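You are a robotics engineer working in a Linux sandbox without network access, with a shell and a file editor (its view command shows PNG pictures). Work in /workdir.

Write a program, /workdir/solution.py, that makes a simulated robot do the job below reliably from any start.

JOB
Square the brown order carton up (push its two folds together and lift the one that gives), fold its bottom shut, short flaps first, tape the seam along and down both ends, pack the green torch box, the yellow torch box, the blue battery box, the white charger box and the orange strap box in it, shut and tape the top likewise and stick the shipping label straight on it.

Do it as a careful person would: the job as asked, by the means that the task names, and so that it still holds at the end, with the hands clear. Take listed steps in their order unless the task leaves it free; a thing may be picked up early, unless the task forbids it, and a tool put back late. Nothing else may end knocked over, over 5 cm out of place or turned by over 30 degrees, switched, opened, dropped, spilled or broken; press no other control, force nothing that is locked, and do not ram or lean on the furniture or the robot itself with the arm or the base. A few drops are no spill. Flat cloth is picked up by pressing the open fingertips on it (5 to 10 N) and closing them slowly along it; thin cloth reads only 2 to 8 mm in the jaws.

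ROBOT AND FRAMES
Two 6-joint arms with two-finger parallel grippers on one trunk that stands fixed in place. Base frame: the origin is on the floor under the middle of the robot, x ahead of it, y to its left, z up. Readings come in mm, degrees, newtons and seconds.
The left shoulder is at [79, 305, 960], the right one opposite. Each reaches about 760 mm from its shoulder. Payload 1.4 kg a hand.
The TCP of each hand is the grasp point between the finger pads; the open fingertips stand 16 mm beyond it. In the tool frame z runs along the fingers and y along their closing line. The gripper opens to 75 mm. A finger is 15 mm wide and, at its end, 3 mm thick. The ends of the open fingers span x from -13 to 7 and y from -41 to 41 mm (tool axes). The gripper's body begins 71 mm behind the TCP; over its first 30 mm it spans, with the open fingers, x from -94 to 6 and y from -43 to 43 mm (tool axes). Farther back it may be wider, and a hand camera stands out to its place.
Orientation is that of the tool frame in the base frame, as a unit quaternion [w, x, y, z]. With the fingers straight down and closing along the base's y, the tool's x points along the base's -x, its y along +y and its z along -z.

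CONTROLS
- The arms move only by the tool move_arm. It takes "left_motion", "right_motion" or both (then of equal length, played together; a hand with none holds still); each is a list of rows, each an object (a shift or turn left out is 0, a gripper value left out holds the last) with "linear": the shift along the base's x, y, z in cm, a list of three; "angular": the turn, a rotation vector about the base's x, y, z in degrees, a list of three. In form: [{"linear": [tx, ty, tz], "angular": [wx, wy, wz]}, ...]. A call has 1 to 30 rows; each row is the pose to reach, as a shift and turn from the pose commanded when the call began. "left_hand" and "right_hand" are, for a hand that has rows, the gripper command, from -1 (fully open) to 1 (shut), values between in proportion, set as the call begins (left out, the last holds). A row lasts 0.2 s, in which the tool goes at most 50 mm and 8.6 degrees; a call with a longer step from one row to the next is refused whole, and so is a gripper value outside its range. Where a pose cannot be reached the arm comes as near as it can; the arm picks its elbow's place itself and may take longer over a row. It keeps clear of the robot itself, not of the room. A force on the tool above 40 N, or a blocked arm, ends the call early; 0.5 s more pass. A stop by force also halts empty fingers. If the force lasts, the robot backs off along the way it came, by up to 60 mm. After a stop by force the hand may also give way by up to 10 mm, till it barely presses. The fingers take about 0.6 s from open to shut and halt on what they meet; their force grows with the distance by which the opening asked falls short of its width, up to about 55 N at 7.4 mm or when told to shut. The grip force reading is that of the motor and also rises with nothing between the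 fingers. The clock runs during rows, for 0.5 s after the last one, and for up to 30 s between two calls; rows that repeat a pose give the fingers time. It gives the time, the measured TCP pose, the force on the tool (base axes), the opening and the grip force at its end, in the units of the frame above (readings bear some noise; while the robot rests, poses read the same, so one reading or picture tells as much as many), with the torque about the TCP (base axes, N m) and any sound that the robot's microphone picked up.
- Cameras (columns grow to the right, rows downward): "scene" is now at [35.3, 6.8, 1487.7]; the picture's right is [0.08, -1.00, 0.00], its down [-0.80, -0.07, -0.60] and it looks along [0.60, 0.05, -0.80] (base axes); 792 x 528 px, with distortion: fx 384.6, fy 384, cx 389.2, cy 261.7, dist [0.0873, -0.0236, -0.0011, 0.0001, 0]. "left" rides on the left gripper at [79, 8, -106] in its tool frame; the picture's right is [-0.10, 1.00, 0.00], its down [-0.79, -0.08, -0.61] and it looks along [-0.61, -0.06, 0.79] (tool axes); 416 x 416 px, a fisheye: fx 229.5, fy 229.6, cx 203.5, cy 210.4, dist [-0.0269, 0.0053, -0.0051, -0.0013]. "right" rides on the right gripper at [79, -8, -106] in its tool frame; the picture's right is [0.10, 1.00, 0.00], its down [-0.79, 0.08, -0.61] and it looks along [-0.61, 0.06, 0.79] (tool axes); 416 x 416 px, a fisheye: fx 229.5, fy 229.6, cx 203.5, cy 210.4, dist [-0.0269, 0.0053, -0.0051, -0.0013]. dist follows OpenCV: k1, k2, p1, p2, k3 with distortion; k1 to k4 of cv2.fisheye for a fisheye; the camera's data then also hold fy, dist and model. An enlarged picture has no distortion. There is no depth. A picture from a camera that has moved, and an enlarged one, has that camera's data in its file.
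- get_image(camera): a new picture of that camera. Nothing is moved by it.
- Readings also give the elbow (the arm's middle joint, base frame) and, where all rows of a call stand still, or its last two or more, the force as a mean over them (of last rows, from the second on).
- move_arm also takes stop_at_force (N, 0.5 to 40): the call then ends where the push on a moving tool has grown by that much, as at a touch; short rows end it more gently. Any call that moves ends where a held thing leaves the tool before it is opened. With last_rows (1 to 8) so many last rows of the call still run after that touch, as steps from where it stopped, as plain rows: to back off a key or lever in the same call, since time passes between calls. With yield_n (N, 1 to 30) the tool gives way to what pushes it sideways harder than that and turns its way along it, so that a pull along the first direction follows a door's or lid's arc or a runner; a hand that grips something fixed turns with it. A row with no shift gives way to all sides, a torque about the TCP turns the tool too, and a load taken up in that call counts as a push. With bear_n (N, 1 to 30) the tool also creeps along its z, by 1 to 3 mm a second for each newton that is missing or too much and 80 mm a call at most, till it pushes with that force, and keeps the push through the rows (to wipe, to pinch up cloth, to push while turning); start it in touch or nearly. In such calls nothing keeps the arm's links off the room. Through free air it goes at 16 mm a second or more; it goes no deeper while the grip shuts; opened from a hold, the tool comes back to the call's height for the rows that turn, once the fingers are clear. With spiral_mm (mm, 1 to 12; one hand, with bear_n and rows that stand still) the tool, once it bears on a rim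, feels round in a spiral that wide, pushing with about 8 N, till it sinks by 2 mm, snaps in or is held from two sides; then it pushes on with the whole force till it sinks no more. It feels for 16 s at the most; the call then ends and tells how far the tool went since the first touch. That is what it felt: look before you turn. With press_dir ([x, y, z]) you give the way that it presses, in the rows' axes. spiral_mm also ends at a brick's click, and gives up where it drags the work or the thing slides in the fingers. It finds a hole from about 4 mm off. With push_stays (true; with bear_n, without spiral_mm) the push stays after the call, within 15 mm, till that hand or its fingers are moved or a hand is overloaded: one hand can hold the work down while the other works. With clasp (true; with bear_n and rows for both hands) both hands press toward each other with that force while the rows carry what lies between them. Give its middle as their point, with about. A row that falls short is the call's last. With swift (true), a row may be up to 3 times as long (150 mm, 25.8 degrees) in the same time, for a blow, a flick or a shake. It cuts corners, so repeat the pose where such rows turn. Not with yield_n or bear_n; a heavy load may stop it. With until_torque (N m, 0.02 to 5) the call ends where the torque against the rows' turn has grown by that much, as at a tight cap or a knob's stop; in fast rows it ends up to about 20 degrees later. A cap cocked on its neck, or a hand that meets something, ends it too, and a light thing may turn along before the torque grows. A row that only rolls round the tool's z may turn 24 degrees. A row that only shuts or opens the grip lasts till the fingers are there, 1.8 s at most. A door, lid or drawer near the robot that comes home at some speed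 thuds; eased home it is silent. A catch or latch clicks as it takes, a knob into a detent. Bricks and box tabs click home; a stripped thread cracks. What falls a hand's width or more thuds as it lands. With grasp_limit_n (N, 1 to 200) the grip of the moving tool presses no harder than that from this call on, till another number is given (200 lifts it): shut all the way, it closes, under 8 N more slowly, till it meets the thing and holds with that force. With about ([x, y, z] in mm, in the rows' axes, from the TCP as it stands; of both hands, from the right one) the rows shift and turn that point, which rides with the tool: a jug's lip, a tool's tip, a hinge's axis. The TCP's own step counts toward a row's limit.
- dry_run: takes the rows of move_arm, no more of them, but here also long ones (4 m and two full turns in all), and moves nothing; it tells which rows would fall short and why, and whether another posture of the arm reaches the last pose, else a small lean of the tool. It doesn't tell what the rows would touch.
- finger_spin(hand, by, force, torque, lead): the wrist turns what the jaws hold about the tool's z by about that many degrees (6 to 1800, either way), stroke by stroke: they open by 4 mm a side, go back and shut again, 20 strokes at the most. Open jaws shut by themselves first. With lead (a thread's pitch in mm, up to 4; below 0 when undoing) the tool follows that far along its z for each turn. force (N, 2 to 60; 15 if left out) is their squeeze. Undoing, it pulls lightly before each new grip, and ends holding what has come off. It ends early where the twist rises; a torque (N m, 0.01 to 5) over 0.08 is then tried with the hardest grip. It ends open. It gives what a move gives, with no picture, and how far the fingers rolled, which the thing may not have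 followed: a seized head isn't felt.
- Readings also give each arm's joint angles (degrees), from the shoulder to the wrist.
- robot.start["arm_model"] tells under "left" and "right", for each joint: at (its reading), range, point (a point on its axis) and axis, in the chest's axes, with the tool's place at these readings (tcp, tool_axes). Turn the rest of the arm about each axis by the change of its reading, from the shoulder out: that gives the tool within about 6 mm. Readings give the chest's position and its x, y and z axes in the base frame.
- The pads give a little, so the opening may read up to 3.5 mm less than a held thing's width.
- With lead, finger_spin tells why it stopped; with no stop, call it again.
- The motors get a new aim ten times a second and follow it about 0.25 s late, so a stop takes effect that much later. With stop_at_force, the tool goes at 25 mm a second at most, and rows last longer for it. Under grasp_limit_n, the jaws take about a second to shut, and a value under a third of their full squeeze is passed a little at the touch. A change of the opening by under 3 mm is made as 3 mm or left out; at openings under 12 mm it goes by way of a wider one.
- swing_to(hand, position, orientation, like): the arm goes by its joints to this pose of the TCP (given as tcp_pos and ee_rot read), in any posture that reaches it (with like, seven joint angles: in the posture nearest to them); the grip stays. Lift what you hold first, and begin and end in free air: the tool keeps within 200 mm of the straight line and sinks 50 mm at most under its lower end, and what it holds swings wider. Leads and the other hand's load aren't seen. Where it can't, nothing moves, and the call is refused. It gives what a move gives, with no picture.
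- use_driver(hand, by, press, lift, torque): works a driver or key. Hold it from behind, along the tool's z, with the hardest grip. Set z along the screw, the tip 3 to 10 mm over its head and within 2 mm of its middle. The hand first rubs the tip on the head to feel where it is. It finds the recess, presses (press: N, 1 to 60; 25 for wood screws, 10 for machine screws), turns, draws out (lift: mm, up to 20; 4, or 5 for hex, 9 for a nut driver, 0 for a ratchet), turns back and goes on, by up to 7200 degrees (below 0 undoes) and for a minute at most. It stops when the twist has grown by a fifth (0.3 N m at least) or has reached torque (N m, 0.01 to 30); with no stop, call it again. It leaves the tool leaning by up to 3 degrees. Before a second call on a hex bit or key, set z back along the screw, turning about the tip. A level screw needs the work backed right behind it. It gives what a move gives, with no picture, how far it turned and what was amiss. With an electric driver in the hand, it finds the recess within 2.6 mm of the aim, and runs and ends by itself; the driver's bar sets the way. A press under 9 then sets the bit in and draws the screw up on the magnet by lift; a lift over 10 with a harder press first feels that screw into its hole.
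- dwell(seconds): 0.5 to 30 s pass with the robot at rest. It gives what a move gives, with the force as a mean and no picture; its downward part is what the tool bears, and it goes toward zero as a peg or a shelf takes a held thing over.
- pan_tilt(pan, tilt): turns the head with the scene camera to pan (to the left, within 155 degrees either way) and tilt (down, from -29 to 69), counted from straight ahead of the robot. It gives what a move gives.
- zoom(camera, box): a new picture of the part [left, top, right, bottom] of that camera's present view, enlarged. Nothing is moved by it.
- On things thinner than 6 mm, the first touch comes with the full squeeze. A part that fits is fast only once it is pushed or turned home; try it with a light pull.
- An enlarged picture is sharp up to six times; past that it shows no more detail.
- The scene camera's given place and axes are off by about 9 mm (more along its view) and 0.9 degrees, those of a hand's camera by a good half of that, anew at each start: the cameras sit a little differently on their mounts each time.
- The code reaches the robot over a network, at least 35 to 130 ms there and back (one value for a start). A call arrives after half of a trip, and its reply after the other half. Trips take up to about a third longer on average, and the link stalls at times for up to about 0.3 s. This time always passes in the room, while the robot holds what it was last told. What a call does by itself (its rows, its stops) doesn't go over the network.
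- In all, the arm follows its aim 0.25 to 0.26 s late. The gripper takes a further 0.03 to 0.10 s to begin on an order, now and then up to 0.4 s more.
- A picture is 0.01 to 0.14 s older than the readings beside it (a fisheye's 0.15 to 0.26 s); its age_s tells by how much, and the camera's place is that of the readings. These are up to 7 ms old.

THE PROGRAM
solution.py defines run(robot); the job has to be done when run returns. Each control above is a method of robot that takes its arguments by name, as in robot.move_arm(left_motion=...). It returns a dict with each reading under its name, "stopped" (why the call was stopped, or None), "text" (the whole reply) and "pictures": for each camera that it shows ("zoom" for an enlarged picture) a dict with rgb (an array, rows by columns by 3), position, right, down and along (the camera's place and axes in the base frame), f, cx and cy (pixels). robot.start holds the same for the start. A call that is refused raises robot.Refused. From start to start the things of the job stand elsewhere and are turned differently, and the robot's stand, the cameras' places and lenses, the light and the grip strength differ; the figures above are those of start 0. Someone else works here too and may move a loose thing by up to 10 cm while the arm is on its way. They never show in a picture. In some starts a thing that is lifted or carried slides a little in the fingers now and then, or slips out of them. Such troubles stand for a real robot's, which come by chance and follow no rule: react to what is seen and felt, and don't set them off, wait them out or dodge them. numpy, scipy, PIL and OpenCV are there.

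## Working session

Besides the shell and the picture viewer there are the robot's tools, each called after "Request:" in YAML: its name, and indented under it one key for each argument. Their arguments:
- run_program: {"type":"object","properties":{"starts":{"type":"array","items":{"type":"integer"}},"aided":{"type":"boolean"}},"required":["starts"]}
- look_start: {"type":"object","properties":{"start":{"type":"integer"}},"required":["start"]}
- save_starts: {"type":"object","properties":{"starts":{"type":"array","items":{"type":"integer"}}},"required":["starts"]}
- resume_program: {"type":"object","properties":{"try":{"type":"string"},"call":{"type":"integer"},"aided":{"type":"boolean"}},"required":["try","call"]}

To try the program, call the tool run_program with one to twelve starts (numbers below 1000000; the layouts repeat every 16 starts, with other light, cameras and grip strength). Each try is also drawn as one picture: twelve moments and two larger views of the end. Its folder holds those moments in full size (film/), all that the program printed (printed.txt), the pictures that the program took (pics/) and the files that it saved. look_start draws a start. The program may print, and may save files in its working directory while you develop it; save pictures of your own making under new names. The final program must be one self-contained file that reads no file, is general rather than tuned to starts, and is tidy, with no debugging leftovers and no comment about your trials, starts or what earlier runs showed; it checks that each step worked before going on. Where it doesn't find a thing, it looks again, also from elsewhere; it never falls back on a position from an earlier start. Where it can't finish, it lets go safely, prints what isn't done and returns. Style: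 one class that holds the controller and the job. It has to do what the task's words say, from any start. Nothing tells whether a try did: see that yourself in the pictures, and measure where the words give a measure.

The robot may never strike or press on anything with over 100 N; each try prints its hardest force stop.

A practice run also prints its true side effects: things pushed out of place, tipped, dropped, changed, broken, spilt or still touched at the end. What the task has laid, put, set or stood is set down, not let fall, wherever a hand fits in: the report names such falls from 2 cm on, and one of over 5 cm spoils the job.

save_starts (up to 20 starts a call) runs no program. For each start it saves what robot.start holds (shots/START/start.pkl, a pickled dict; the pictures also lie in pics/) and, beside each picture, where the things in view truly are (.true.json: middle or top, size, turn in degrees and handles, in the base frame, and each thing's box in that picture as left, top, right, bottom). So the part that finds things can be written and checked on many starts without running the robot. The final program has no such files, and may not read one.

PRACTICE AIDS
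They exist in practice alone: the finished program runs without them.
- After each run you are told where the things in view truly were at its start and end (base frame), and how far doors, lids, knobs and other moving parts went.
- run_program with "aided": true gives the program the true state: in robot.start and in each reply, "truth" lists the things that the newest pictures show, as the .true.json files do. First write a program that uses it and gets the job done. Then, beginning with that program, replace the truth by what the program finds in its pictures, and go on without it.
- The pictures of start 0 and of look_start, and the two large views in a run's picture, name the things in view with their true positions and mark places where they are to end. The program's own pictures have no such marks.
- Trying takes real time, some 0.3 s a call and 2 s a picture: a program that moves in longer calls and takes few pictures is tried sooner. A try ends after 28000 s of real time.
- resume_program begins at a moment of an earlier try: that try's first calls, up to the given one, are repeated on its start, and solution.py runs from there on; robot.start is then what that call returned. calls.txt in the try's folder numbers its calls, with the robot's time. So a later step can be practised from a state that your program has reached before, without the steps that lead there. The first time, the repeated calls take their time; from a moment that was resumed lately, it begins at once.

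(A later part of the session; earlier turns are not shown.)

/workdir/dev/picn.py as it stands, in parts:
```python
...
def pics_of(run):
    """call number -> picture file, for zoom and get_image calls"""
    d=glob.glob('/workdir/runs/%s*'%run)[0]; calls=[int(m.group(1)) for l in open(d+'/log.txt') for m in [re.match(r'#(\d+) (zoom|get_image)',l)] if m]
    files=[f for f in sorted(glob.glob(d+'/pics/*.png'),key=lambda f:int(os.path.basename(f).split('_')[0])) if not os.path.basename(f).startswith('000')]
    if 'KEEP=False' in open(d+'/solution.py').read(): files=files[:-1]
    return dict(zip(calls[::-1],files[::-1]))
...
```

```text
truly, at the end (base frame, mm): brown order carton middle [540.0, 5.0, 790.0], turned -89.0 degrees; green torch box middle [508.0, 21.0, 775.0], turned -89.0 degrees; brown order carton inside top [449.0, 4.0, 748.0], turned -89.0 degrees; yellow torch box middle [388.0, -12.0, 775.0], turned 90.0 degrees; blue battery box middle [448.0, -48.0, 758.0], turned 94.0 degrees; white charger box middle [453.0, 44.0, 764.0], turned 91.0 degrees; orange strap box middle [451.0, -49.0, 781.0], turned 93.0 degrees; shipping label middle [408.0, 2.0, 840.0], turned 0.0 degrees
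truly, parts that move: brown order carton back bottom flap turns from 90 (shut) to 0 (open) degrees: 0 at the start, -15.9 to 90.3 on the way, 90 at the end; brown order carton front bottom flap turns from 90 (shut) to 0 (open) degrees: 0 at the start, -12.6 to 90.3 on the way, 90 at the end; brown order carton left bottom flap turns from 90 (shut) to 0 (open) degrees: 0 at the start, 0 to 100.7 on the way, 89.7 at the end; brown order carton back wall turns from 90 (shut) to 0 (open) degrees: 178 at the start, 45 to 178 on the way, 90.7 at the end; brown order carton left wall turns from 90 (shut) to 0 (open) degrees: 2 at the start, 2 to 135 on the way, 89.3 at the end; brown order carton back top flap turns from 90 (shut) to 0 (open) degrees: 0 at the start, -13.1 to 90.3 on the way, 90.3 at the end; brown order carton front top flap turns from 90 (shut) to 0 (open) degrees: 0 at the start, -13.9 to 90.3 on the way, 89.9 at the end; brown order carton left top flap turns from 90 (shut) to 0 (open) degrees: 0 at the start, 0 to 100.3 on the way, 90 at the end
The carton is packed, taped and labelled.

start 1012: the program ran to its end; ended at 1439 s after 682 calls; force stops 0; side effects: none; picture: runs/165_start1012/film.png
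truly, at the start (base frame, mm): green torch box middle [758.0, 442.0, 776.0], turned -66.0 degrees; brown order carton inside top [467.0, 75.0, 833.0], turned -86.0 degrees; yellow torch box middle [676.0, 405.0, 776.0], turned -66.0 degrees; blue battery box middle [582.0, 420.0, 759.0], turned -66.0 degrees; white charger box middle [625.0, 325.0, 765.0], turned -66.0 degrees; orange strap box middle [540.0, 344.0, 760.0], turned -66.0 degrees; shipping label middle [552.0, -481.0, 823.0], turned -97.0 degrees; brown order carton front bottom flap middle [416.0, 71.0, 742.0], turned to 0.0 degrees (shut 90.0, open 0.0); brown order carton back bottom flap middle [430.0, -108.0, 752.0], turned to 0.0 degrees (shut 90.0, open 0.0); brown order carton left bottom flap middle [417.0, 107.0, 749.0], turned to 0.0 degrees (shut 90.0, open 0.0); brown order carton back wall middle [523.0, -101.0, 752.0], turned to 178.0 degrees (shut 90.0, open 0.0); brown order carton left wall middle [507.0, 114.0, 749.0], turned to 2.0 degrees (shut 90.0, open 0.0); brown order carton front top flap middle [603.0, 86.0, 742.0], turned to 0.0 degrees (shut 90.0, open 0.0); brown order carton back top flap middle [617.0, -93.0, 752.0], turned to 0.0 degrees (shut 90.0, open 0.0); brown order carton left top flap middle [596.0, 121.0, 749.0], turned to 0.0 degrees (shut 90.0, open 0.0); red tape gun middle [504.0, -319.0, 777.0], turned -7.0 degrees
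truly, at the end (base frame, mm): brown order carton middle [545.0, 8.0, 790.0], turned -91.0 degrees; green torch box middle [515.0, 2.0, 775.0], turned 89.0 degrees; brown order carton inside top [453.0, 9.0, 748.0], turned -91.0 degrees; yellow torch box middle [392.0, 14.0, 775.0], turned 89.0 degrees; blue battery box middle [448.0, -37.0, 758.0], turned 88.0 degrees; white charger box middle [453.0, 56.0, 764.0], turned 93.0 degrees; orange strap box middle [451.0, -37.0, 781.0], turned 89.0 degrees; shipping label middle [411.0, 9.0, 840.0], turned -2.0 degrees
truly, parts that move: brown order carton front bottom flap turns from 90 (shut) to 0 (open) degrees: 0 at the start, -14.2 to 90.3 on the way, 90 at the end; brown order carton back bottom flap turns from 90 (shut) to 0 (open) degrees: 0 at the start, -17.1 to 90.3 on the way, 90 at the end; brown order carton left bottom flap turns from 90 (shut) to 0 (open) degrees: 0 at the start, 0 to 107.6 on the way, 89.7 at the end; brown order carton back wall turns from 90 (shut) to 0 (open) degrees: 178 at the start, 45 to 178 on the way, 91 at the end; brown order carton left wall turns from 90 (shut) to 0 (open) degrees: 2 at the start, 2 to 135 on the way, 89 at the end; brown order carton front top flap turns from 90 (shut) to 0 (open) degrees: 0 at the start, -15.3 to 90.3 on the way, 90.3 at the end; brown order carton back top flap turns from 90 (shut) to 0 (open) degrees: 0 at the start, -13.5 to 90.3 on the way, 90.1 at the end; brown order carton left top flap turns from 90 (shut) to 0 (open) degrees: 0 at the start, 0 to 104.3 on the way, 90 at the end
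Trouble in trying to fold the bottom shut: the short flaps do not go down
The carton is packed, taped and labelled.

start 1013: the program ran to its end; ended at 1197 s after 589 calls; force stops 0; side effects: none; picture: runs/165_start1013/film.png
truly, at the start (base frame, mm): brown order carton middle [440.0, 131.0, 742.0], turned -71.0 degrees; green torch box middle [596.0, 436.0, 776.0], turned -94.0 degrees; brown order carton inside top [400.0, 117.0, 833.0], turned -71.0 degrees; yellow torch box middle [507.0, 442.0, 776.0], turned -94.0 degrees; blue battery box middle [430.0, 500.0, 759.0], turned -94.0 degrees; white charger box middle [423.0, 396.0, 765.0], turned -94.0 degrees; orange strap box middle [357.0, 453.0, 760.0], turned -94.0 degrees; shipping label middle [575.0, -410.0, 823.0], turned -90.0 degrees; brown order carton front bottom flap middle [351.0, 101.0, 742.0], turned to 0.0 degrees (shut 90.0, open 0.0); brown order carton left bottom flap middle [344.0, 135.0, 749.0], turned to 0.0 degrees (shut 90.0, open 0.0); brown order carton back bottom flap middle [408.0, -70.0, 752.0], turned to 0.0 degrees (shut 90.0, open 0.0); brown order carton left wall middle [429.0, 164.0, 749.0], turned to 2.0 degrees (shut 90.0, open 0.0); brown order carton back wall middle [497.0, -40.0, 752.0], turned to 178.0 degrees (shut 90.0, open 0.0); brown order carton left top flap middle [514.0, 193.0, 749.0], turned to 0.0 degrees (shut 90.0, open 0.0); brown order carton front top flap middle [529.0, 161.0, 742.0], turned to 0.0 degrees (shut 90.0, open 0.0); brown order carton back top flap middle [586.0, -10.0, 752.0], turned to 0.0 degrees (shut 90.0, open 0.0)
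truly, at the end (base frame, mm): brown order carton middle [539.0, 7.0, 790.0], turned -88.0 degrees; green torch box middle [509.0, -6.0, 775.0], turned -88.0 degrees; brown order carton inside top [447.0, 4.0, 748.0], turned -88.0 degrees; yellow torch box middle [386.0, -4.0, 775.0], turned 93.0 degrees; blue battery box middle [455.0, -45.0, 758.0], turned 103.0 degrees; white charger box middle [447.0, 41.0, 764.0], turned 92.0 degrees; orange strap box middle [449.0, -49.0, 781.0], turned 93.0 degrees; shipping label middle [402.0, 2.0, 840.0], turned 4.0 degrees
truly, parts that move: brown order carton front bottom flap turns from 90 (shut) to 0 (open) degrees: 0 at the start, -12.5 to 90.3 on the way, 90 at the end; brown order carton left bottom flap turns from 90 (shut) to 0 (open) degrees: 0 at the start, 0 to 103.6 on the way, 89.7 at the end; brown order carton back bottom flap turns from 90 (shut) to 0 (open) degrees: 0 at the start, -16.1 to 90.3 on the way, 90 at the end; brown order carton left wall turns from 90 (shut) to 0 (open) degrees: 2 at the start, 2 to 135 on the way, 89.6 at the end; brown order carton back wall turns from 90 (shut) to 0 (open) degrees: 178 at the start, 45 to 178 on the way, 90.4 at the end; brown order carton left top flap turns from 90 (shut) to 0 (open) degrees: 0 at the start, 0 to 99.8 on the way, 90 at the end; brown order carton front top flap turns from 90 (shut) to 0 (open) degrees: 0 at the start, -14.2 to 90.3 on the way, 89.8 at the end; brown order carton back top flap turns from 90 (shut) to 0 (open) degrees: 0 at the start, -13.6 to 90.3 on the way, 90.3 at the end
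The carton is packed, taped and labelled.

start 1014: the program ran to its end; ended at 1272 s after 641 calls; force stops 1, the hardest at 40 N; side effects: none; picture: runs/165_start1014/film.png
truly, at the start (base frame, mm): brown order carton middle [403.0, 85.0, 742.0], turned -77.0 degrees; green torch box middle [328.0, 423.0, 776.0], turned 72.0 degrees; brown order carton inside top [362.0, 75.0, 833.0], turned -77.0 degrees; yellow torch box middle [413.0, 395.0, 776.0], turned 72.0 degrees; blue battery box middle [474.0, 321.0, 759.0], turned 72.0 degrees; white charger box middle [506.0, 420.0, 765.0], turned 72.0 degrees; orange strap box middle [556.0, 349.0, 760.0], turned 72.0 degrees; shipping label middle [517.0, -468.0, 823.0], turned -93.0 degrees; brown order carton front bottom flap middle [312.0, 63.0, 742.0], turned to 0.0 degrees (shut 90.0, open 0.0); brown order carton left bottom flap middle [307.0, 99.0, 749.0], turned to 0.0 degrees (shut 90.0, open 0.0); brown order carton back bottom flap middle [352.0, -112.0, 752.0], turned to 0.0 degrees (shut 90.0, open 0.0); brown order carton left wall middle [395.0, 119.0, 749.0], turned to 2.0 degrees (shut 90.0, open 0.0); brown order carton back wall middle [444.0, -90.0, 752.0], turned to 178.0 degrees (shut 90.0, open 0.0); brown order carton front top flap middle [494.0, 106.0, 742.0], turned to 0.0 degrees (shut 90.0, open 0.0); brown order carton left top flap middle [483.0, 139.0, 749.0], turned to 0.0 degrees (shut 90.0, open 0.0); brown order carton back top flap middle [535.0, -69.0, 752.0], turned to 0.0 degrees (shut 90.0, open 0.0)
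truly, at the end (base frame, mm): brown order carton middle [522.0, 5.0, 790.0], turned -86.0 degrees; green torch box middle [492.0, 5.0, 775.0], turned -86.0 degrees; brown order carton inside top [430.0, -1.0, 748.0], turned -86.0 degrees; yellow torch box middle [368.0, 3.0, 775.0], turned -87.0 degrees; white charger box middle [427.0, 44.0, 764.0], turned -86.0 degrees; orange strap box middle [434.0, -38.0, 781.0], turned 95.0 degrees; shipping label middle [391.0, -6.0, 840.0], turned 3.0 degrees
truly, parts that move: brown order carton front bottom flap turns from 90 (shut) to 0 (open) degrees: 0 at the start, -12.7 to 90.3 on the way, 90 at the end; brown order carton left bottom flap turns from 90 (shut) to 0 (open) degrees: 0 at the start, 0 to 106.6 on the way, 89.7 at the end; brown order carton back bottom flap turns from 90 (shut) to 0 (open) degrees: 0 at the start, -14.3 to 90.3 on the way, 90 at the end; brown order carton left wall turns from 90 (shut) to 0 (open) degrees: 2 at the start, 2 to 135 on the way, 90.4 at the end; brown order carton back wall turns from 90 (shut) to 0 (open) degrees: 178 at the start, 45 to 178 on the way, 89.6 at the end; brown order carton front top flap turns from 90 (shut) to 0 (open) degrees: 0 at the start, -14.7 to 90.3 on the way, 90.3 at the end; brown order carton left top flap turns from 90 (shut) to 0 (open) degrees: 0 at the start, 0 to 105.7 on the way, 90 at the end; brown order carton back top flap turns from 90 (shut) to 0 (open) degrees: 0 at the start, -11.7 to 90.3 on the way, 90.1 at the end
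Trouble in trying to square the carton up: stopped in row 30 (left hand): the force on the tool passed its limit at 40 N (the readings are from after the stop); the commanded pose is now the measured one
Trouble in trying to square the carton up: the carton is not square
Trouble in trying to stand it bottom up: the carton is not to be seen
The carton is packed, taped and labelled.

start 1015: the program ran to its end; ended at 644 s after 391 calls; force stops 0; side effects: od yellow was dropped, not set down; picture: runs/165_start1015/film.png
truly, at the start (base frame, mm): green torch box middle [536.0, 411.0, 776.0], turned 97.0 degrees; brown order carton inside top [394.0, 126.0, 833.0], turned -81.0 degrees; yellow torch box middle [626.0, 422.0, 776.0], turned 97.0 degrees; blue battery box middle [711.0, 380.0, 759.0], turned 97.0 degrees; white charger box middle [699.0, 483.0, 765.0], turned 97.0 degrees; orange strap box middle [775.0, 440.0, 760.0], turned 97.0 degrees; shipping label middle [559.0, -421.0, 823.0], turned -95.0 degrees; brown order carton back bottom flap middle [372.0, -60.0, 752.0], turned to 0.0 degrees (shut 90.0, open 0.0); brown order carton left bottom flap middle [342.0, 153.0, 749.0], turned to 0.0 degrees (shut 90.0, open 0.0); brown order carton front bottom flap middle [343.0, 118.0, 742.0], turned to 0.0 degrees (shut 90.0, open 0.0); brown order carton back wall middle [464.0, -45.0, 752.0], turned to 178.0 degrees (shut 90.0, open 0.0); brown order carton left wall middle [430.0, 167.0, 749.0], turned to 2.0 degrees (shut 90.0, open 0.0); brown order carton left top flap middle [519.0, 181.0, 749.0], turned to 0.0 degrees (shut 90.0, open 0.0); brown order carton back top flap middle [557.0, -30.0, 752.0], turned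 to 0.0 degrees (shut 90.0, open 0.0); brown order carton front top flap middle [529.0, 147.0, 742.0], turned to 0.0 degrees (shut 90.0, open 0.0); red tape gun middle [507.0, -260.0, 777.0], turned -5.0 degrees
truly, at the end (base frame, mm): brown order carton middle [475.0, 52.0, 790.0], turned -91.0 degrees; green torch box middle [444.0, 37.0, 776.0], turned 89.0 degrees; brown order carton inside top [383.0, 53.0, 749.0], turned -91.0 degrees; yellow torch box middle [322.0, 49.0, 777.0], turned 90.0 degrees; blue battery box middle [711.0, 380.0, 759.0], turned 97.0 degrees; white charger box middle [699.0, 483.0, 765.0], turned 97.0 degrees; orange strap box middle [775.0, 440.0, 760.0], turned 97.0 degrees; shipping label middle [559.0, -421.0, 823.0], turned -95.0 degrees; red tape gun middle [407.0, -399.0, 777.0], turned -98.0 degrees
truly, parts that move: brown order carton back bottom flap turns from 90 (shut) to 0 (open) degrees: 0 at the start, -15.7 to 90.3 on the way, 89.3 at the end; brown order carton left bottom flap turns from 90 (shut) to 0 (open) degrees: 0 at the start, 0 to 102.9 on the way, 89.8 at the end; brown order carton front bottom flap turns from 90 (shut) to 0 (open) degrees: 0 at the start, -12.7 to 90.3 on the way, 90.1 at the end; brown order carton back wall turns from 90 (shut) to 0 (open) degrees: 178 at the start, 45 to 178 on the way, 90.6 at the end; brown order carton left wall turns from 90 (shut) to 0 (open) degrees: 2 at the start, 2 to 135 on the way, 89.4 at the end; brown order carton left top flap turns from 90 (shut) to 0 (open) degrees: 0 at the start, 0 to 0 on the way, 0 at the end; brown order carton back top flap turns from 90 (shut) to 0 (open) degrees: 0 at the start, 0 to 15.5 on the way, 4.2 at the end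; brown order carton front top flap turns from 90 (shut) to 0 (open) degrees: 0 at the start, -0.4 to 4.4 on the way, 0.4 at the end
Trouble in trying to pack the yellow box: stopped in row 18 (left hand): the held thing left the tool; the commanded pose is now the measured one
Trouble in trying to pack the yellow box: the yellow box is not to be seen
Trouble in trying to pack the yellow box: the yellow box is not to be seen
Trouble in trying to pack the yellow box: the yellow box is not to be seen
Not done: pack the yellow box; pack the blue box; pack the white box; pack the orange box; fold the top shut; tape the top; put the tape gun back; lay the label on the carton; rub the label down

start 1020: the program ran to its end; ended at 1151 s after 583 calls; force stops 0; side effects: none; picture: runs/165_start1020/film.png
truly, at the start (base frame, mm): brown order carton middle [413.0, 77.0, 742.0], turned -101.0 degrees; green torch box middle [554.0, 423.0, 776.0], turned -79.0 degrees; brown order carton inside top [372.0, 85.0, 833.0], turned -101.0 degrees; yellow torch box middle [466.0, 405.0, 776.0], turned -79.0 degrees; blue battery box middle [377.0, 440.0, 759.0], turned -79.0 degrees; white charger box middle [398.0, 338.0, 765.0], turned -79.0 degrees; orange strap box middle [319.0, 375.0, 760.0], turned -79.0 degrees; shipping label middle [529.0, -464.0, 823.0], turned -92.0 degrees; red tape gun middle [468.0, -307.0, 777.0], turned -2.0 degrees; packing tools board middle [466.0, -392.0, 744.0], turned -92.0 degrees; label feeder middle [555.0, -465.0, 785.0], turned -92.0 degrees; brown order carton right wall middle [372.0, -135.0, 745.0], turned to 2.0 degrees (shut 90.0, open 0.0); brown order carton right bottom flap middle [284.0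, -117.0, 745.0], turned to -0.0 degrees (shut 90.0, open 0.0); brown order carton back wall middle [378.0, -100.0, 752.0], turned to 178.0 degrees (shut 90.0, open 0.0); brown order carton back bottom flap middle [286.0, -82.0, 752.0], turned to 0.0 degrees (shut 90.0, open 0.0); order board middle [436.0, 399.0, 744.0], turned -79.0 degrees
truly, at the end (base frame, mm): brown order carton middle [538.0, 3.0, 790.0], turned -87.0 degrees; green torch box middle [508.0, 1.0, 775.0], turned -87.0 degrees; brown order carton inside top [446.0, -2.0, 748.0], turned -87.0 degrees; yellow torch box middle [385.0, -10.0, 775.0], turned 93.0 degrees; blue battery box middle [450.0, -51.0, 758.0], turned 93.0 degrees; white charger box middle [448.0, 36.0, 764.0], turned 94.0 degrees; orange strap box middle [449.0, -52.0, 781.0], turned 94.0 degrees; shipping label middle [403.0, -3.0, 840.0], turned 2.0 degrees
truly, parts that move: brown order carton right wall turns from 90 (shut) to 0 (open) degrees: 2 at the start, 2 to 135 on the way, 90.1 at the end; brown order carton right bottom flap turns from 90 (shut) to 0 (open) degrees: -0 at the start, -0.1 to 107 on the way, 89.7 at the end; brown order carton back wall turns from 90 (shut) to 0 (open) degrees: 178 at the start, 45 to 178 on the way, 89.9 at the end; brown order carton back bottom flap turns from 90 (shut) to 0 (open) degrees: 0 at the start, -15.7 to 90.3 on the way, 90 at the end; brown order carton back top flap turns from 90 (shut) to 0 (open) degrees: 0 at the start, -12.1 to 90.3 on the way, 90.2 at the end; brown order carton left wall turns from 90 (shut) to 0 (open) degrees: 2 at the start, 2 to 135 on the way, 90.1 at the end; brown order carton left top flap turns from 90 (shut) to 0 (open) degrees: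 0 at the start, 0 to 100.3 on the way, 90 at the end; brown order carton left bottom flap turns from 90 (shut) to 0 (open) degrees: 0 at the start, 0 to 105.3 on the way, 89.7 at the end
The carton is packed, taped and labelled.

start 1021: the program ran to its end; ended at 1274 s after 621 calls; force stops 0; side effects: none; picture: runs/165_start1021/film.png
truly, at the start (base frame, mm): green torch box middle [682.0, 429.0, 776.0], turned -109.0 degrees; brown order carton inside top [452.0, 130.0, 833.0], turned -95.0 degrees; yellow torch box middle [597.0, 459.0, 776.0], turned -109.0 degrees; blue battery box middle [539.0, 534.0, 759.0], turned -109.0 degrees; white charger box middle [505.0, 436.0, 765.0], turned -109.0 degrees; orange strap box middle [456.0, 508.0, 760.0], turned -109.0 degrees; shipping label middle [628.0, -420.0, 823.0], turned -91.0 degrees; brown order carton back bottom flap middle [386.0, -45.0, 752.0], turned to 0.0 degrees (shut 90.0, open 0.0); brown order carton right bottom flap middle [387.0, -80.0, 745.0], turned to -0.0 degrees (shut 90.0, open 0.0); brown order carton back wall middle [480.0, -52.0, 752.0], turned to 178.0 degrees (shut 90.0, open 0.0); brown order carton front bottom flap middle [401.0, 134.0, 742.0], turned to 0.0 degrees (shut 90.0, open 0.0); brown order carton left bottom flap middle [407.0, 169.0, 749.0], turned to 0.0 degrees (shut 90.0, open 0.0); brown order carton left wall middle [497.0, 162.0, 749.0], turned to 2.0 degrees (shut 90.0, open 0.0); brown order carton back top flap middle [573.0, -60.0, 752.0], turned to 0.0 degrees (shut 90.0, open 0.0); brown order carton front top flap middle [588.0, 119.0, 742.0], turned to 0.0 degrees (shut 90.0, open 0.0); brown order carton left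 top flap middle [587.0, 155.0, 749.0], turned to 0.0 degrees (shut 90.0, open 0.0)
truly, at the end (base frame, mm): brown order carton middle [527.0, 3.0, 790.0], turned -89.0 degrees; green torch box middle [496.0, 16.0, 775.0], turned -89.0 degrees; brown order carton inside top [435.0, 1.0, 748.0], turned -89.0 degrees; yellow torch box middle [374.0, -26.0, 775.0], turned 91.0 degrees; blue battery box middle [438.0, -50.0, 758.0], turned 91.0 degrees; white charger box middle [435.0, 43.0, 764.0], turned 91.0 degrees; orange strap box middle [438.0, -50.0, 781.0], turned 91.0 degrees; shipping label middle [394.0, 1.0, 840.0], turned 0.0 degrees
truly, parts that move: brown order carton back bottom flap turns from 90 (shut) to 0 (open) degrees: 0 at the start, -15.7 to 90.3 on the way, 90 at the end; brown order carton right bottom flap turns from 90 (shut) to 0 (open) degrees: -0 at the start, -0 to 119.4 on the way, 89.7 at the end; brown order carton back wall turns from 90 (shut) to 0 (open) degrees: 178 at the start, 47.3 to 178 on the way, 88.8 at the end; brown order carton front bottom flap turns from 90 (shut) to 0 (open) degrees: 0 at the start, -10 to 90.3 on the way, 90 at the end; brown order carton left bottom flap turns from 90 (shut) to 0 (open) degrees: 0 at the start, 0 to 100.4 on the way, 89.7 at the end; brown order carton left wall turns from 90 (shut) to 0 (open) degrees: 2 at the start, 2 to 132.7 on the way, 91.2 at the end; brown order carton back top flap turns from 90 (shut) to 0 (open) degrees: 0 at the start, -10.6 to 90.3 on the way, 90.2 at the end; brown order carton front top flap turns from 90 (shut) to 0 (open) degrees: 0 at the start, -13.6 to 90.3 on the way, 89.8 at the end
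The carton is packed, taped and labelled.

start 1022: the program ran to its end; ended at 1158 s after 599 calls; force stops 0; side effects: none; picture: runs/165_start1022/film.png
truly, at the start (base frame, mm): green torch box middle [580.0, 354.0, 776.0], turned -90.0 degrees; brown order carton inside top [337.0, 103.0, 834.0], turned -89.0 degrees; yellow torch box middle [490.0, 355.0, 776.0], turned -90.0 degrees; blue battery box middle [410.0, 408.0, 759.0], turned -90.0 degrees; white charger box middle [409.0, 304.0, 765.0], turned -90.0 degrees; orange strap box middle [340.0, 356.0, 760.0], turned -90.0 degrees; shipping label middle [549.0, -468.0, 823.0], turned -81.0 degrees; red tape gun middle [459.0, -325.0, 777.0], turned 9.0 degrees; packing tools board middle [474.0, -409.0, 744.0], turned -81.0 degrees; order board middle [460.0, 355.0, 744.0], turned -90.0 degrees; brown order carton left bottom flap middle [289.0, 138.0, 749.0], turned to 0.1 degrees (shut 90.0, open 0.0); brown order carton left wall middle [379.0, 138.0, 749.0], turned to 2.0 degrees (shut 90.0, open 0.0); label feeder middle [575.0, -464.0, 785.0], turned -81.0 degrees; brown order carton front bottom flap middle [286.0, 103.0, 742.0], turned to -0.0 degrees (shut 90.0, open 0.0); brown order carton right bottom flap middle [292.0, -112.0, 745.0], turned to -0.1 degrees (shut 90.0, open 0.0); brown order carton left top flap middle [469.0, 139.0, 749.0], turned to 0.1 degrees (shut 90.0, open 0.0)
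truly, at the end (base frame, mm): brown order carton middle [571.0, 34.0, 790.0], turned -78.0 degrees; green torch box middle [542.0, 26.0, 775.0], turned -78.0 degrees; brown order carton inside top [481.0, 15.0, 748.0], turned -78.0 degrees; yellow torch box middle [421.0, -1.0, 775.0], turned 102.0 degrees; blue battery box middle [493.0, -37.0, 758.0], turned 102.0 degrees; white charger box middle [478.0, 48.0, 764.0], turned 99.0 degrees; orange strap box middle [491.0, -39.0, 781.0], turned 102.0 degrees; shipping label middle [436.0, 3.0, 840.0], turned 14.0 degrees
truly, parts that move: brown order carton left bottom flap turns from 90 (shut) to 0 (open) degrees: 0.1 at the start, 0.1 to 103.1 on the way, 89.7 at the end; brown order carton left wall turns from 90 (shut) to 0 (open) degrees: 2 at the start, 2 to 135 on the way, 90.1 at the end; brown order carton front bottom flap turns from 90 (shut) to 0 (open) degrees: -0 at the start, -13.5 to 90.3 on the way, 90 at the end; brown order carton right bottom flap turns from 90 (shut) to 0 (open) degrees: -0.1 at the start, -0.1 to 103.2 on the way, 89.7 at the end; brown order carton left top flap turns from 90 (shut) to 0 (open) degrees: 0.1 at the start, 0.1 to 99.4 on the way, 89.9 at the end; brown order carton right wall turns from 90 (shut) to 0 (open) degrees: 2 at the start, 2 to 135 on the way, 90.1 at the end; brown order carton back bottom flap turns from 90 (shut) to 0 (open) degrees: 0.1 at the start, -16.2 to 90.3 on the way, 90 at the end; brown order carton back wall turns from 90 (shut) to 0 (open) degrees: 178 at the start, 45 to 178 on the way, 89.9 at the end
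The carton is packed, taped and labelled.

start 1023: the program ran to its end; ended at 1290 s after 627 calls; force stops 0; side effects: none; picture: runs/165_start1023/film.png
truly, at the start (base frame, mm): green torch box middle [603.0, 442.0, 776.0], turned -92.0 degrees; brown order carton inside top [295.0, 182.0, 833.0], turned -98.0 degrees; yellow torch box middle [513.0, 445.0, 776.0], turned -92.0 degrees; blue battery box middle [435.0, 500.0, 759.0], turned -92.0 degrees; white charger box middle [431.0, 396.0, 765.0], turned -92.0 degrees; orange strap box middle [363.0, 450.0, 760.0], turned -92.0 degrees; shipping label middle [493.0, -369.0, 823.0], turned -87.0 degrees; brown order carton back wall middle [312.0, -2.0, 752.0], turned to 178.0 degrees (shut 90.0, open 0.0); brown order carton back bottom flap middle [219.0, 11.0, 752.0], turned to 0.0 degrees (shut 90.0, open 0.0); brown order carton back top flap middle [405.0, -15.0, 752.0], turned to 0.0 degrees (shut 90.0, open 0.0); brown order carton front bottom flap middle [243.0, 189.0, 742.0], turned to 0.0 degrees (shut 90.0, open 0.0); brown order carton left wall middle [341.0, 211.0, 749.0], turned to 2.0 degrees (shut 90.0, open 0.0); brown order carton left bottom flap middle [252.0, 224.0, 749.0], turned to 0.0 degrees (shut 90.0, open 0.0); brown order carton front top flap middle [429.0, 164.0, 742.0], turned to 0.0 degrees (shut 90.0, open 0.0); brown order carton left top flap middle [430.0, 199.0, 749.0], turned to 0.0 degrees (shut 90.0, open 0.0); red tape gun middle [419.0, -217.0, 777.0], turned 3.0 degrees
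truly, at the end (base frame, mm): brown order carton middle [524.0, 3.0, 792.0], turned -94.0 degrees; green torch box middle [495.0, 12.0, 777.0], turned -94.0 degrees; brown order carton inside top [433.0, 8.0, 749.0], turned -94.0 degrees; yellow torch box middle [372.0, 31.0, 776.0], turned 86.0 degrees; blue battery box middle [429.0, -34.0, 759.0], turned 90.0 degrees; white charger box middle [434.0, 61.0, 765.0], turned 89.0 degrees; orange strap box middle [432.0, -33.0, 782.0], turned 90.0 degrees; shipping label middle [394.0, 9.0, 841.0], turned -2.0 degrees
truly, parts that move: brown order carton back wall turns from 90 (shut) to 0 (open) degrees: 178 at the start, 45 to 178 on the way, 88.9 at the end; brown order carton back bottom flap turns from 90 (shut) to 0 (open) degrees: 0 at the start, -13.1 to 90.3 on the way, 89.4 at the end; brown order carton back top flap turns from 90 (shut) to 0 (open) degrees: 0 at the start, -13.3 to 90.3 on the way, 90.3 at the end; brown order carton front bottom flap turns from 90 (shut) to 0 (open) degrees: 0 at the start, -12.9 to 89.3 on the way, 89.3 at the end; brown order carton left wall turns from 90 (shut) to 0 (open) degrees: 2 at the start, 2 to 135 on the way, 91.1 at the end; brown order carton left bottom flap turns from 90 (shut) to 0 (open) degrees: 0 at the start, -9.3 to 102.7 on the way, 89.7 at the end; brown order carton front top flap turns from 90 (shut) to 0 (open) degrees: 0 at the start, -13.8 to 90.3 on the way, 89.9 at the end; brown order carton left top flap turns from 90 (shut) to 0 (open) degrees: 0 at the start, 0 to 101.9 on the way, 90 at the end
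Trouble in trying to tape the bottom: the tape does not stick
The carton is packed, taped and labelled.
```

View /workdir/runs/165_start1015/film.png

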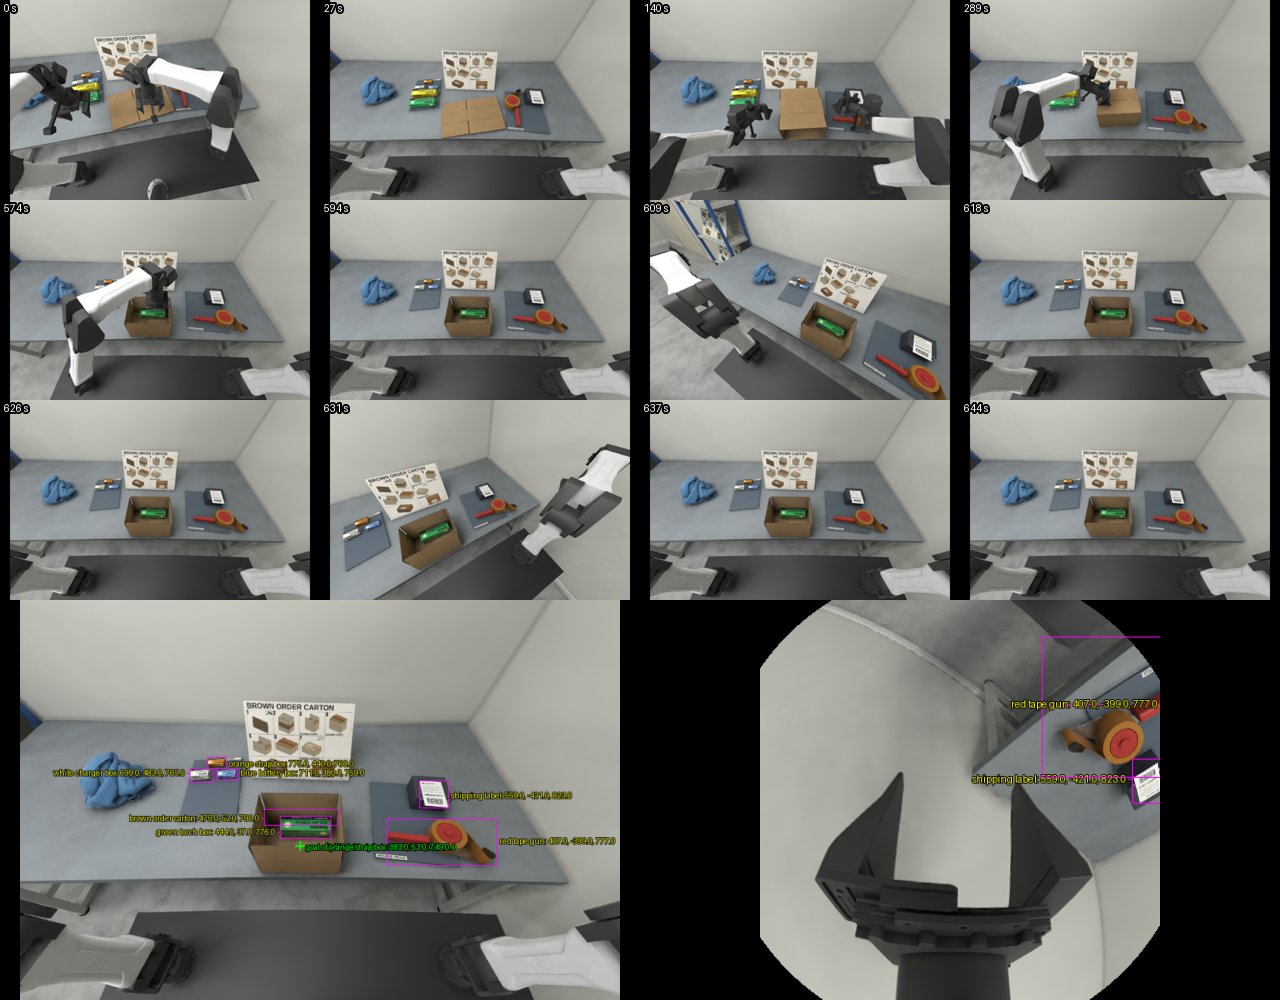

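View /workdir/runs/165_start1009/film.png

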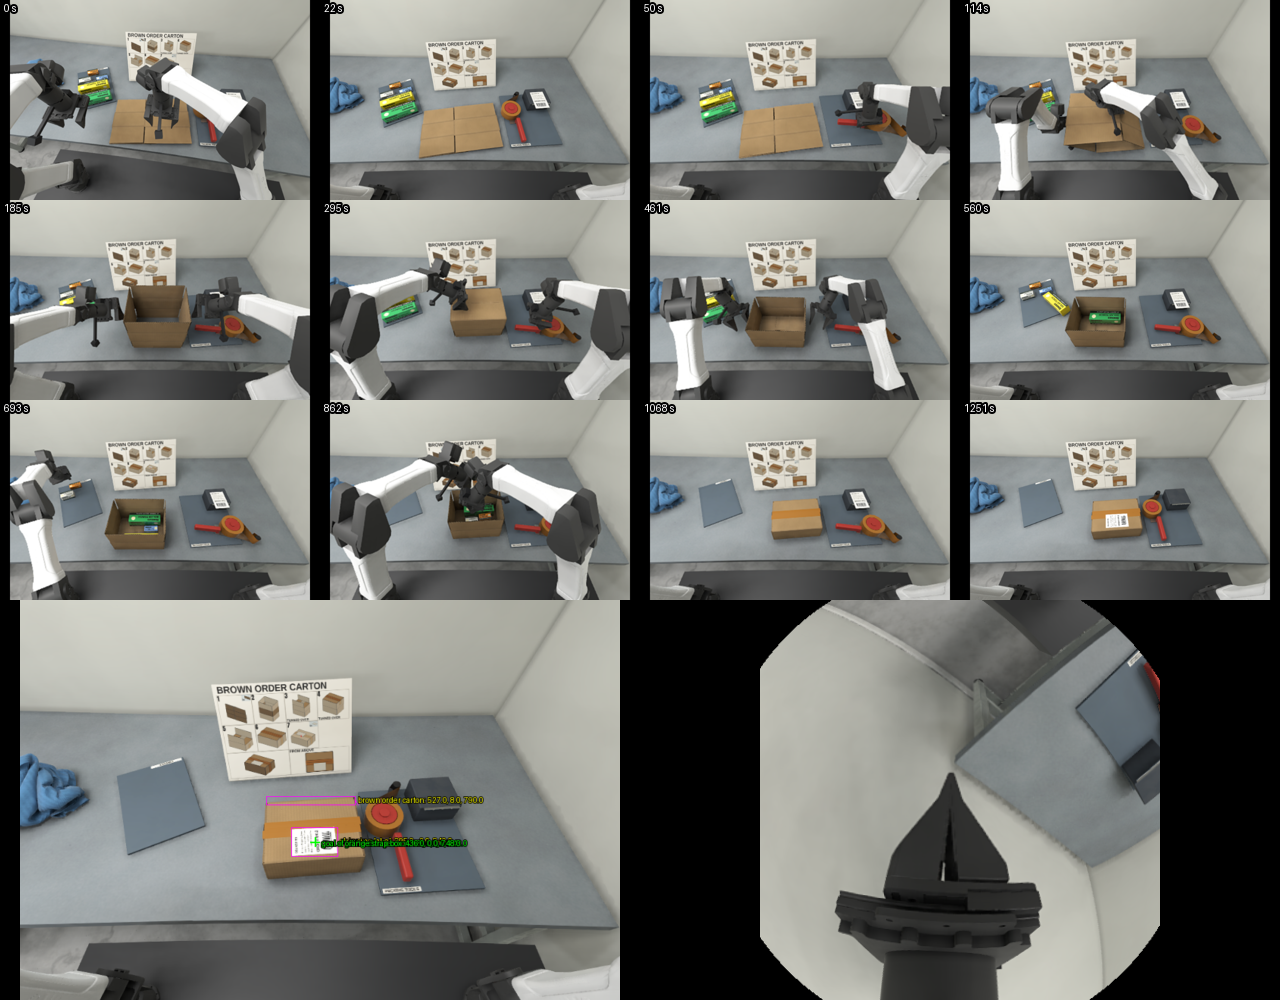

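```bash
cd /workdir; grep -l "left the tool" runs/16[0-5]_*/printed.txt | wc -l; grep -H "Trouble.*left the tool" runs/16[0-5]_*/printed.txt | grep -v "^runs/16[0-4].*Trouble in" | cut -c6-220 | sed 's/the commanded pose is now the measured one//; s/printed.txt//'; head -5 runs/165_start1015/calls.txt; python3 - <<'E'
import sys; sys.path.insert(0,'/workdir/dev')
from picn import pics_of
print(sorted(pics_of('165_start1015'))[-90:])
E
```

```text
15
160_start150/:#284 Trouble ('stopped in row 5 (left hand): the held thing left the tool; ') take_box:1921<pack_box:1997
160_start154/:#399 Trouble ('stopped in row 5 (left hand): the held thing left the tool; ') take_box:1921<pack_box:1997
161_start163/:#508 Trouble ('stopped in row 21 (right hand): the held thing left the tool; ') travel:843<lay_gun:1554<put_gun_back:1587
161_start165/:#356 Trouble ('stopped in row 5 (left hand): the held thing left the tool; ') travel:843<set_in:1955<pack_box:2007
161_start169/:#351 Trouble ('stopped in row 5 (left hand): the held thing left the tool; ') take_box:1920<pack_box:1996
161_start169/:#392 Trouble ('stopped in row 5 (left hand): the held thing left the tool; ') take_box:1920<pack_box:1996
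162_start176/:#281 Trouble ('stopped in row 5 (left hand): the held thing left the tool; ') travel:839<set_in:1968<pack_box:2013
162_start176/:#346 Trouble ('stopped in row 5 (left hand): the held thing left the tool; ') take_box:1933<pack_box:2009
165_start1009/:Trouble in trying to pack the yellow box: stopped in row 14 (left hand): the held thing left the tool; 
165_start1015/:Trouble in trying to pack the yellow box: stopped in row 18 (left hand): the held thing left the tool; 
1 2.9 s move_arm
2 7.5 s move_arm
3 9.0 s pan_tilt
4 9.1 s get_image
5 10.5 s pan_tiltTraceback (most recent call last):
  File "<stdin>", line 3, in <module>
  File "/workdir/dev/picn.py", line 4, in pics_of
    d=glob.glob('/workdir/runs/%s*'%run)[0]; calls=[int(m.group(1)) for l in open(d+'/log.txt') for m in [re.match(r'#(\d+) (zoom|get_image)',l)] if m]
                                                                             ~~~~^^^^^^^^^^^^^^
FileNotFoundError: [Errno 2] No such file or directory: '/workdir/runs/165_start1015/log.txt'
```

```bash
cd /workdir; sed -n '/^def within_reach/,/^def /p;/^def box_grip/,/^def /p;/^def box_layers/,/^def /p;/^def box_beads/,/^def /p;/^def hand_beads/,/^def /p' src/a_base.py; cat dev/picn.py; grep -E "STEP (9|10|11|12|13) " runs/162_start176/log.txt runs/162_start185/log.txt runs/162_start191/log.txt | cut -c1-70
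```

```text
def within_reach(hand, T, axis):
    """The pose, turned about an axis through the TCP by as little as brings it within reach."""
    poses = pose(T[:3, 3], rot(axis, np.arange(0, 40, 2)) @ T[:3, :3])
    return poses[np.minimum(solve(hand, poses)[1], 6).argmax()]


def reachable(hand, T):
def hand_beads(hand, opening):
    camera = (85, 8 * SIDE[hand], -118)
    parts = [((-44, 0, -170), (-44, 0, -95), 31), ((-20, -20, -80), (-20, 20, -80), 27), ((-68, -20, -80), (-68, 20, -80), 27),
             ((-90, 0, -112), (-90, 0, -112), 22), (camera, camera, 24), ((15, 0, -118), (55, 0, -118), 14)]
    for side in (1, -1):
        for back, z, out, radius in ((-72, -55, 10, 15), (-38, -33, 6, 12), (-20, -12, 3, 8), (0, 9, 1, 6)):
            y = side * (opening / 2 + out)
            parts.append(((back, y, z), (7 - radius, y, z), radius))
    return strung(*parts)


def at_tip(tip, R, x=-3.0, y=0.0):
def box_grip(size, offset=0.0, lean=0.0, tilt=0.0):
    """The tool's pose in the frame of a box that it holds by its sides, offset from the box's middle."""
    length, _, height = size
    top = pose((-offset, 0, height / 2), rot(X, tilt))
    depth = 28 + 0.45 * abs(tilt) if length > 100 else 11
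    return top @ at_tip(-depth * Z, rot(Y, lean) @ frame(-Z, X))


def box_beads(size):
def box_beads(size):
    length, width, height = size
    radius = 0.6 * height
    x, y = length / 2 - 0.7 * radius, max(0, width / 2 - 0.8 * radius)
    return strung(((-x, -y, 0), (x, -y, 0), radius), ((-x, y, 0), (x, y, 0), radius))


def box_layers(T, size, eye):
def box_layers(T, size, eye):
    """A printed box as seen from eye: the coloured part of its top, its dark bands, the coloured parts of its sides."""
    length, width, height = size
    eye = apply(inverse(T), eye)
    x, y, _ = np.sign(eye) * size / 2
    bands, sides = [solid(T, (0, -0.375 * width, height / 2), (length, width / 4, 0))], []
    if abs(eye[0]) > length / 2:
        sides.append(solid(T, (x, 0, 0), (0, width, height)))
    if abs(eye[1]) > width / 2:
        sides.append(solid(T, (0, y, height / 8), (length, 0, 0.75 * height)))
        bands.append(solid(T, (0, y, -0.375 * height), (length, 0, height / 4)))
    return [corners([solid(T, (0, width / 8, height / 2), (length, 0.75 * width, 0))]), corners(bands), corners(sides)]


def label_parts(L, profile):
import sys,glob,re,os
def pics_of(run):
    """call number -> picture file, for zoom and get_image calls"""
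    d=glob.glob('/workdir/runs/%s*'%run)[0]; calls=[int(m.group(1)) for l in open(d+'/log.txt') for m in [re.match(r'#(\d+) (zoom|get_image)',l)] if m]
    files=[f for f in sorted(glob.glob(d+'/pics/*.png'),key=lambda f:int(os.path.basename(f).split('_')[0])) if not os.path.basename(f).startswith('000')]
    if 'KEEP=False' in open(d+'/solution.py').read(): files=files[:-1]
    return dict(zip(calls[::-1],files[::-1]))
if __name__=='__main__':
    # picn.py cols width [crop=l,t,r,b] run:call ...
    import cv2,numpy as np
    cols,w=int(sys.argv[1]),int(sys.argv[2]); a=sys.argv[3:]; crop=None
    if a[0].startswith('crop'): crop=[int(x) for x in a.pop(0)[5:].split(',')]
    ims=[]
    for x in a:
        r,ns=x.split(':'); P=pics_of(r)
        for n in ns.split(','):
            n=min(k for k in P if k>=int(n)); im=cv2.imread(P[n])
            if crop: im=im[crop[1]:crop[3],crop[0]:crop[2]]
            im=cv2.resize(im,(w,w*2//3 if not crop and im.shape[0]<im.shape[1] else w*im.shape[0]//im.shape[1]),interpolation=cv2.INTER_AREA if w<im.shape[1] else cv2.INTER_CUBIC); cv2.putText(im,'%s #%d'%(r,n),(3,14),0,.45,(0,255,255),1); ims.append(im)
    ims+=[0*ims[0]]*(-len(ims)%cols); cv2.imwrite('/workdir/tmp/s.png',np.vstack([np.hstack(ims[i:i+cols]) for i in range(0,len(ims),cols)]))
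runs/162_start176/log.txt:#334 STEP 9 pack the yellow box t=702
runs/162_start176/log.txt:#351 STEP 9 pack the yellow box t=730
runs/162_start176/log.txt:#385 STEP 10 pack the blue box t=796
runs/162_start176/log.txt:#408 STEP 11 pack the white box t=841
runs/162_start176/log.txt:#432 STEP 12 pack the orange box t=890
runs/162_start176/log.txt:#455 STEP 13 fold the top shut t=935
runs/162_start185/log.txt:#286 STEP 9 pack the yellow box t=560
runs/162_start185/log.txt:#319 STEP 10 pack the blue box t=621
runs/162_start185/log.txt:#342 STEP 11 pack the white box t=664
runs/162_start185/log.txt:#365 STEP 12 pack the orange box t=708
runs/162_start185/log.txt:#388 STEP 13 fold the top shut t=750
runs/162_start191/log.txt:#314 STEP 9 pack the yellow box t=628
runs/162_start191/log.txt:#348 STEP 10 pack the blue box t=691
runs/162_start191/log.txt:#372 STEP 11 pack the white box t=736
runs/162_start191/log.txt:#409 STEP 11 pack the white box t=808
runs/162_start191/log.txt:#436 STEP 12 pack the orange box t=859
runs/162_start191/log.txt:#460 STEP 13 fold the top shut t=904
```

```bash
cd /workdir; python3 dev/picn.py 4 320 crop=180,60,620,400 162_start176:334,385,408,455 162_start185:286,319,342,388 162_start191:314,348,436,460
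```

```text
(no output)
```

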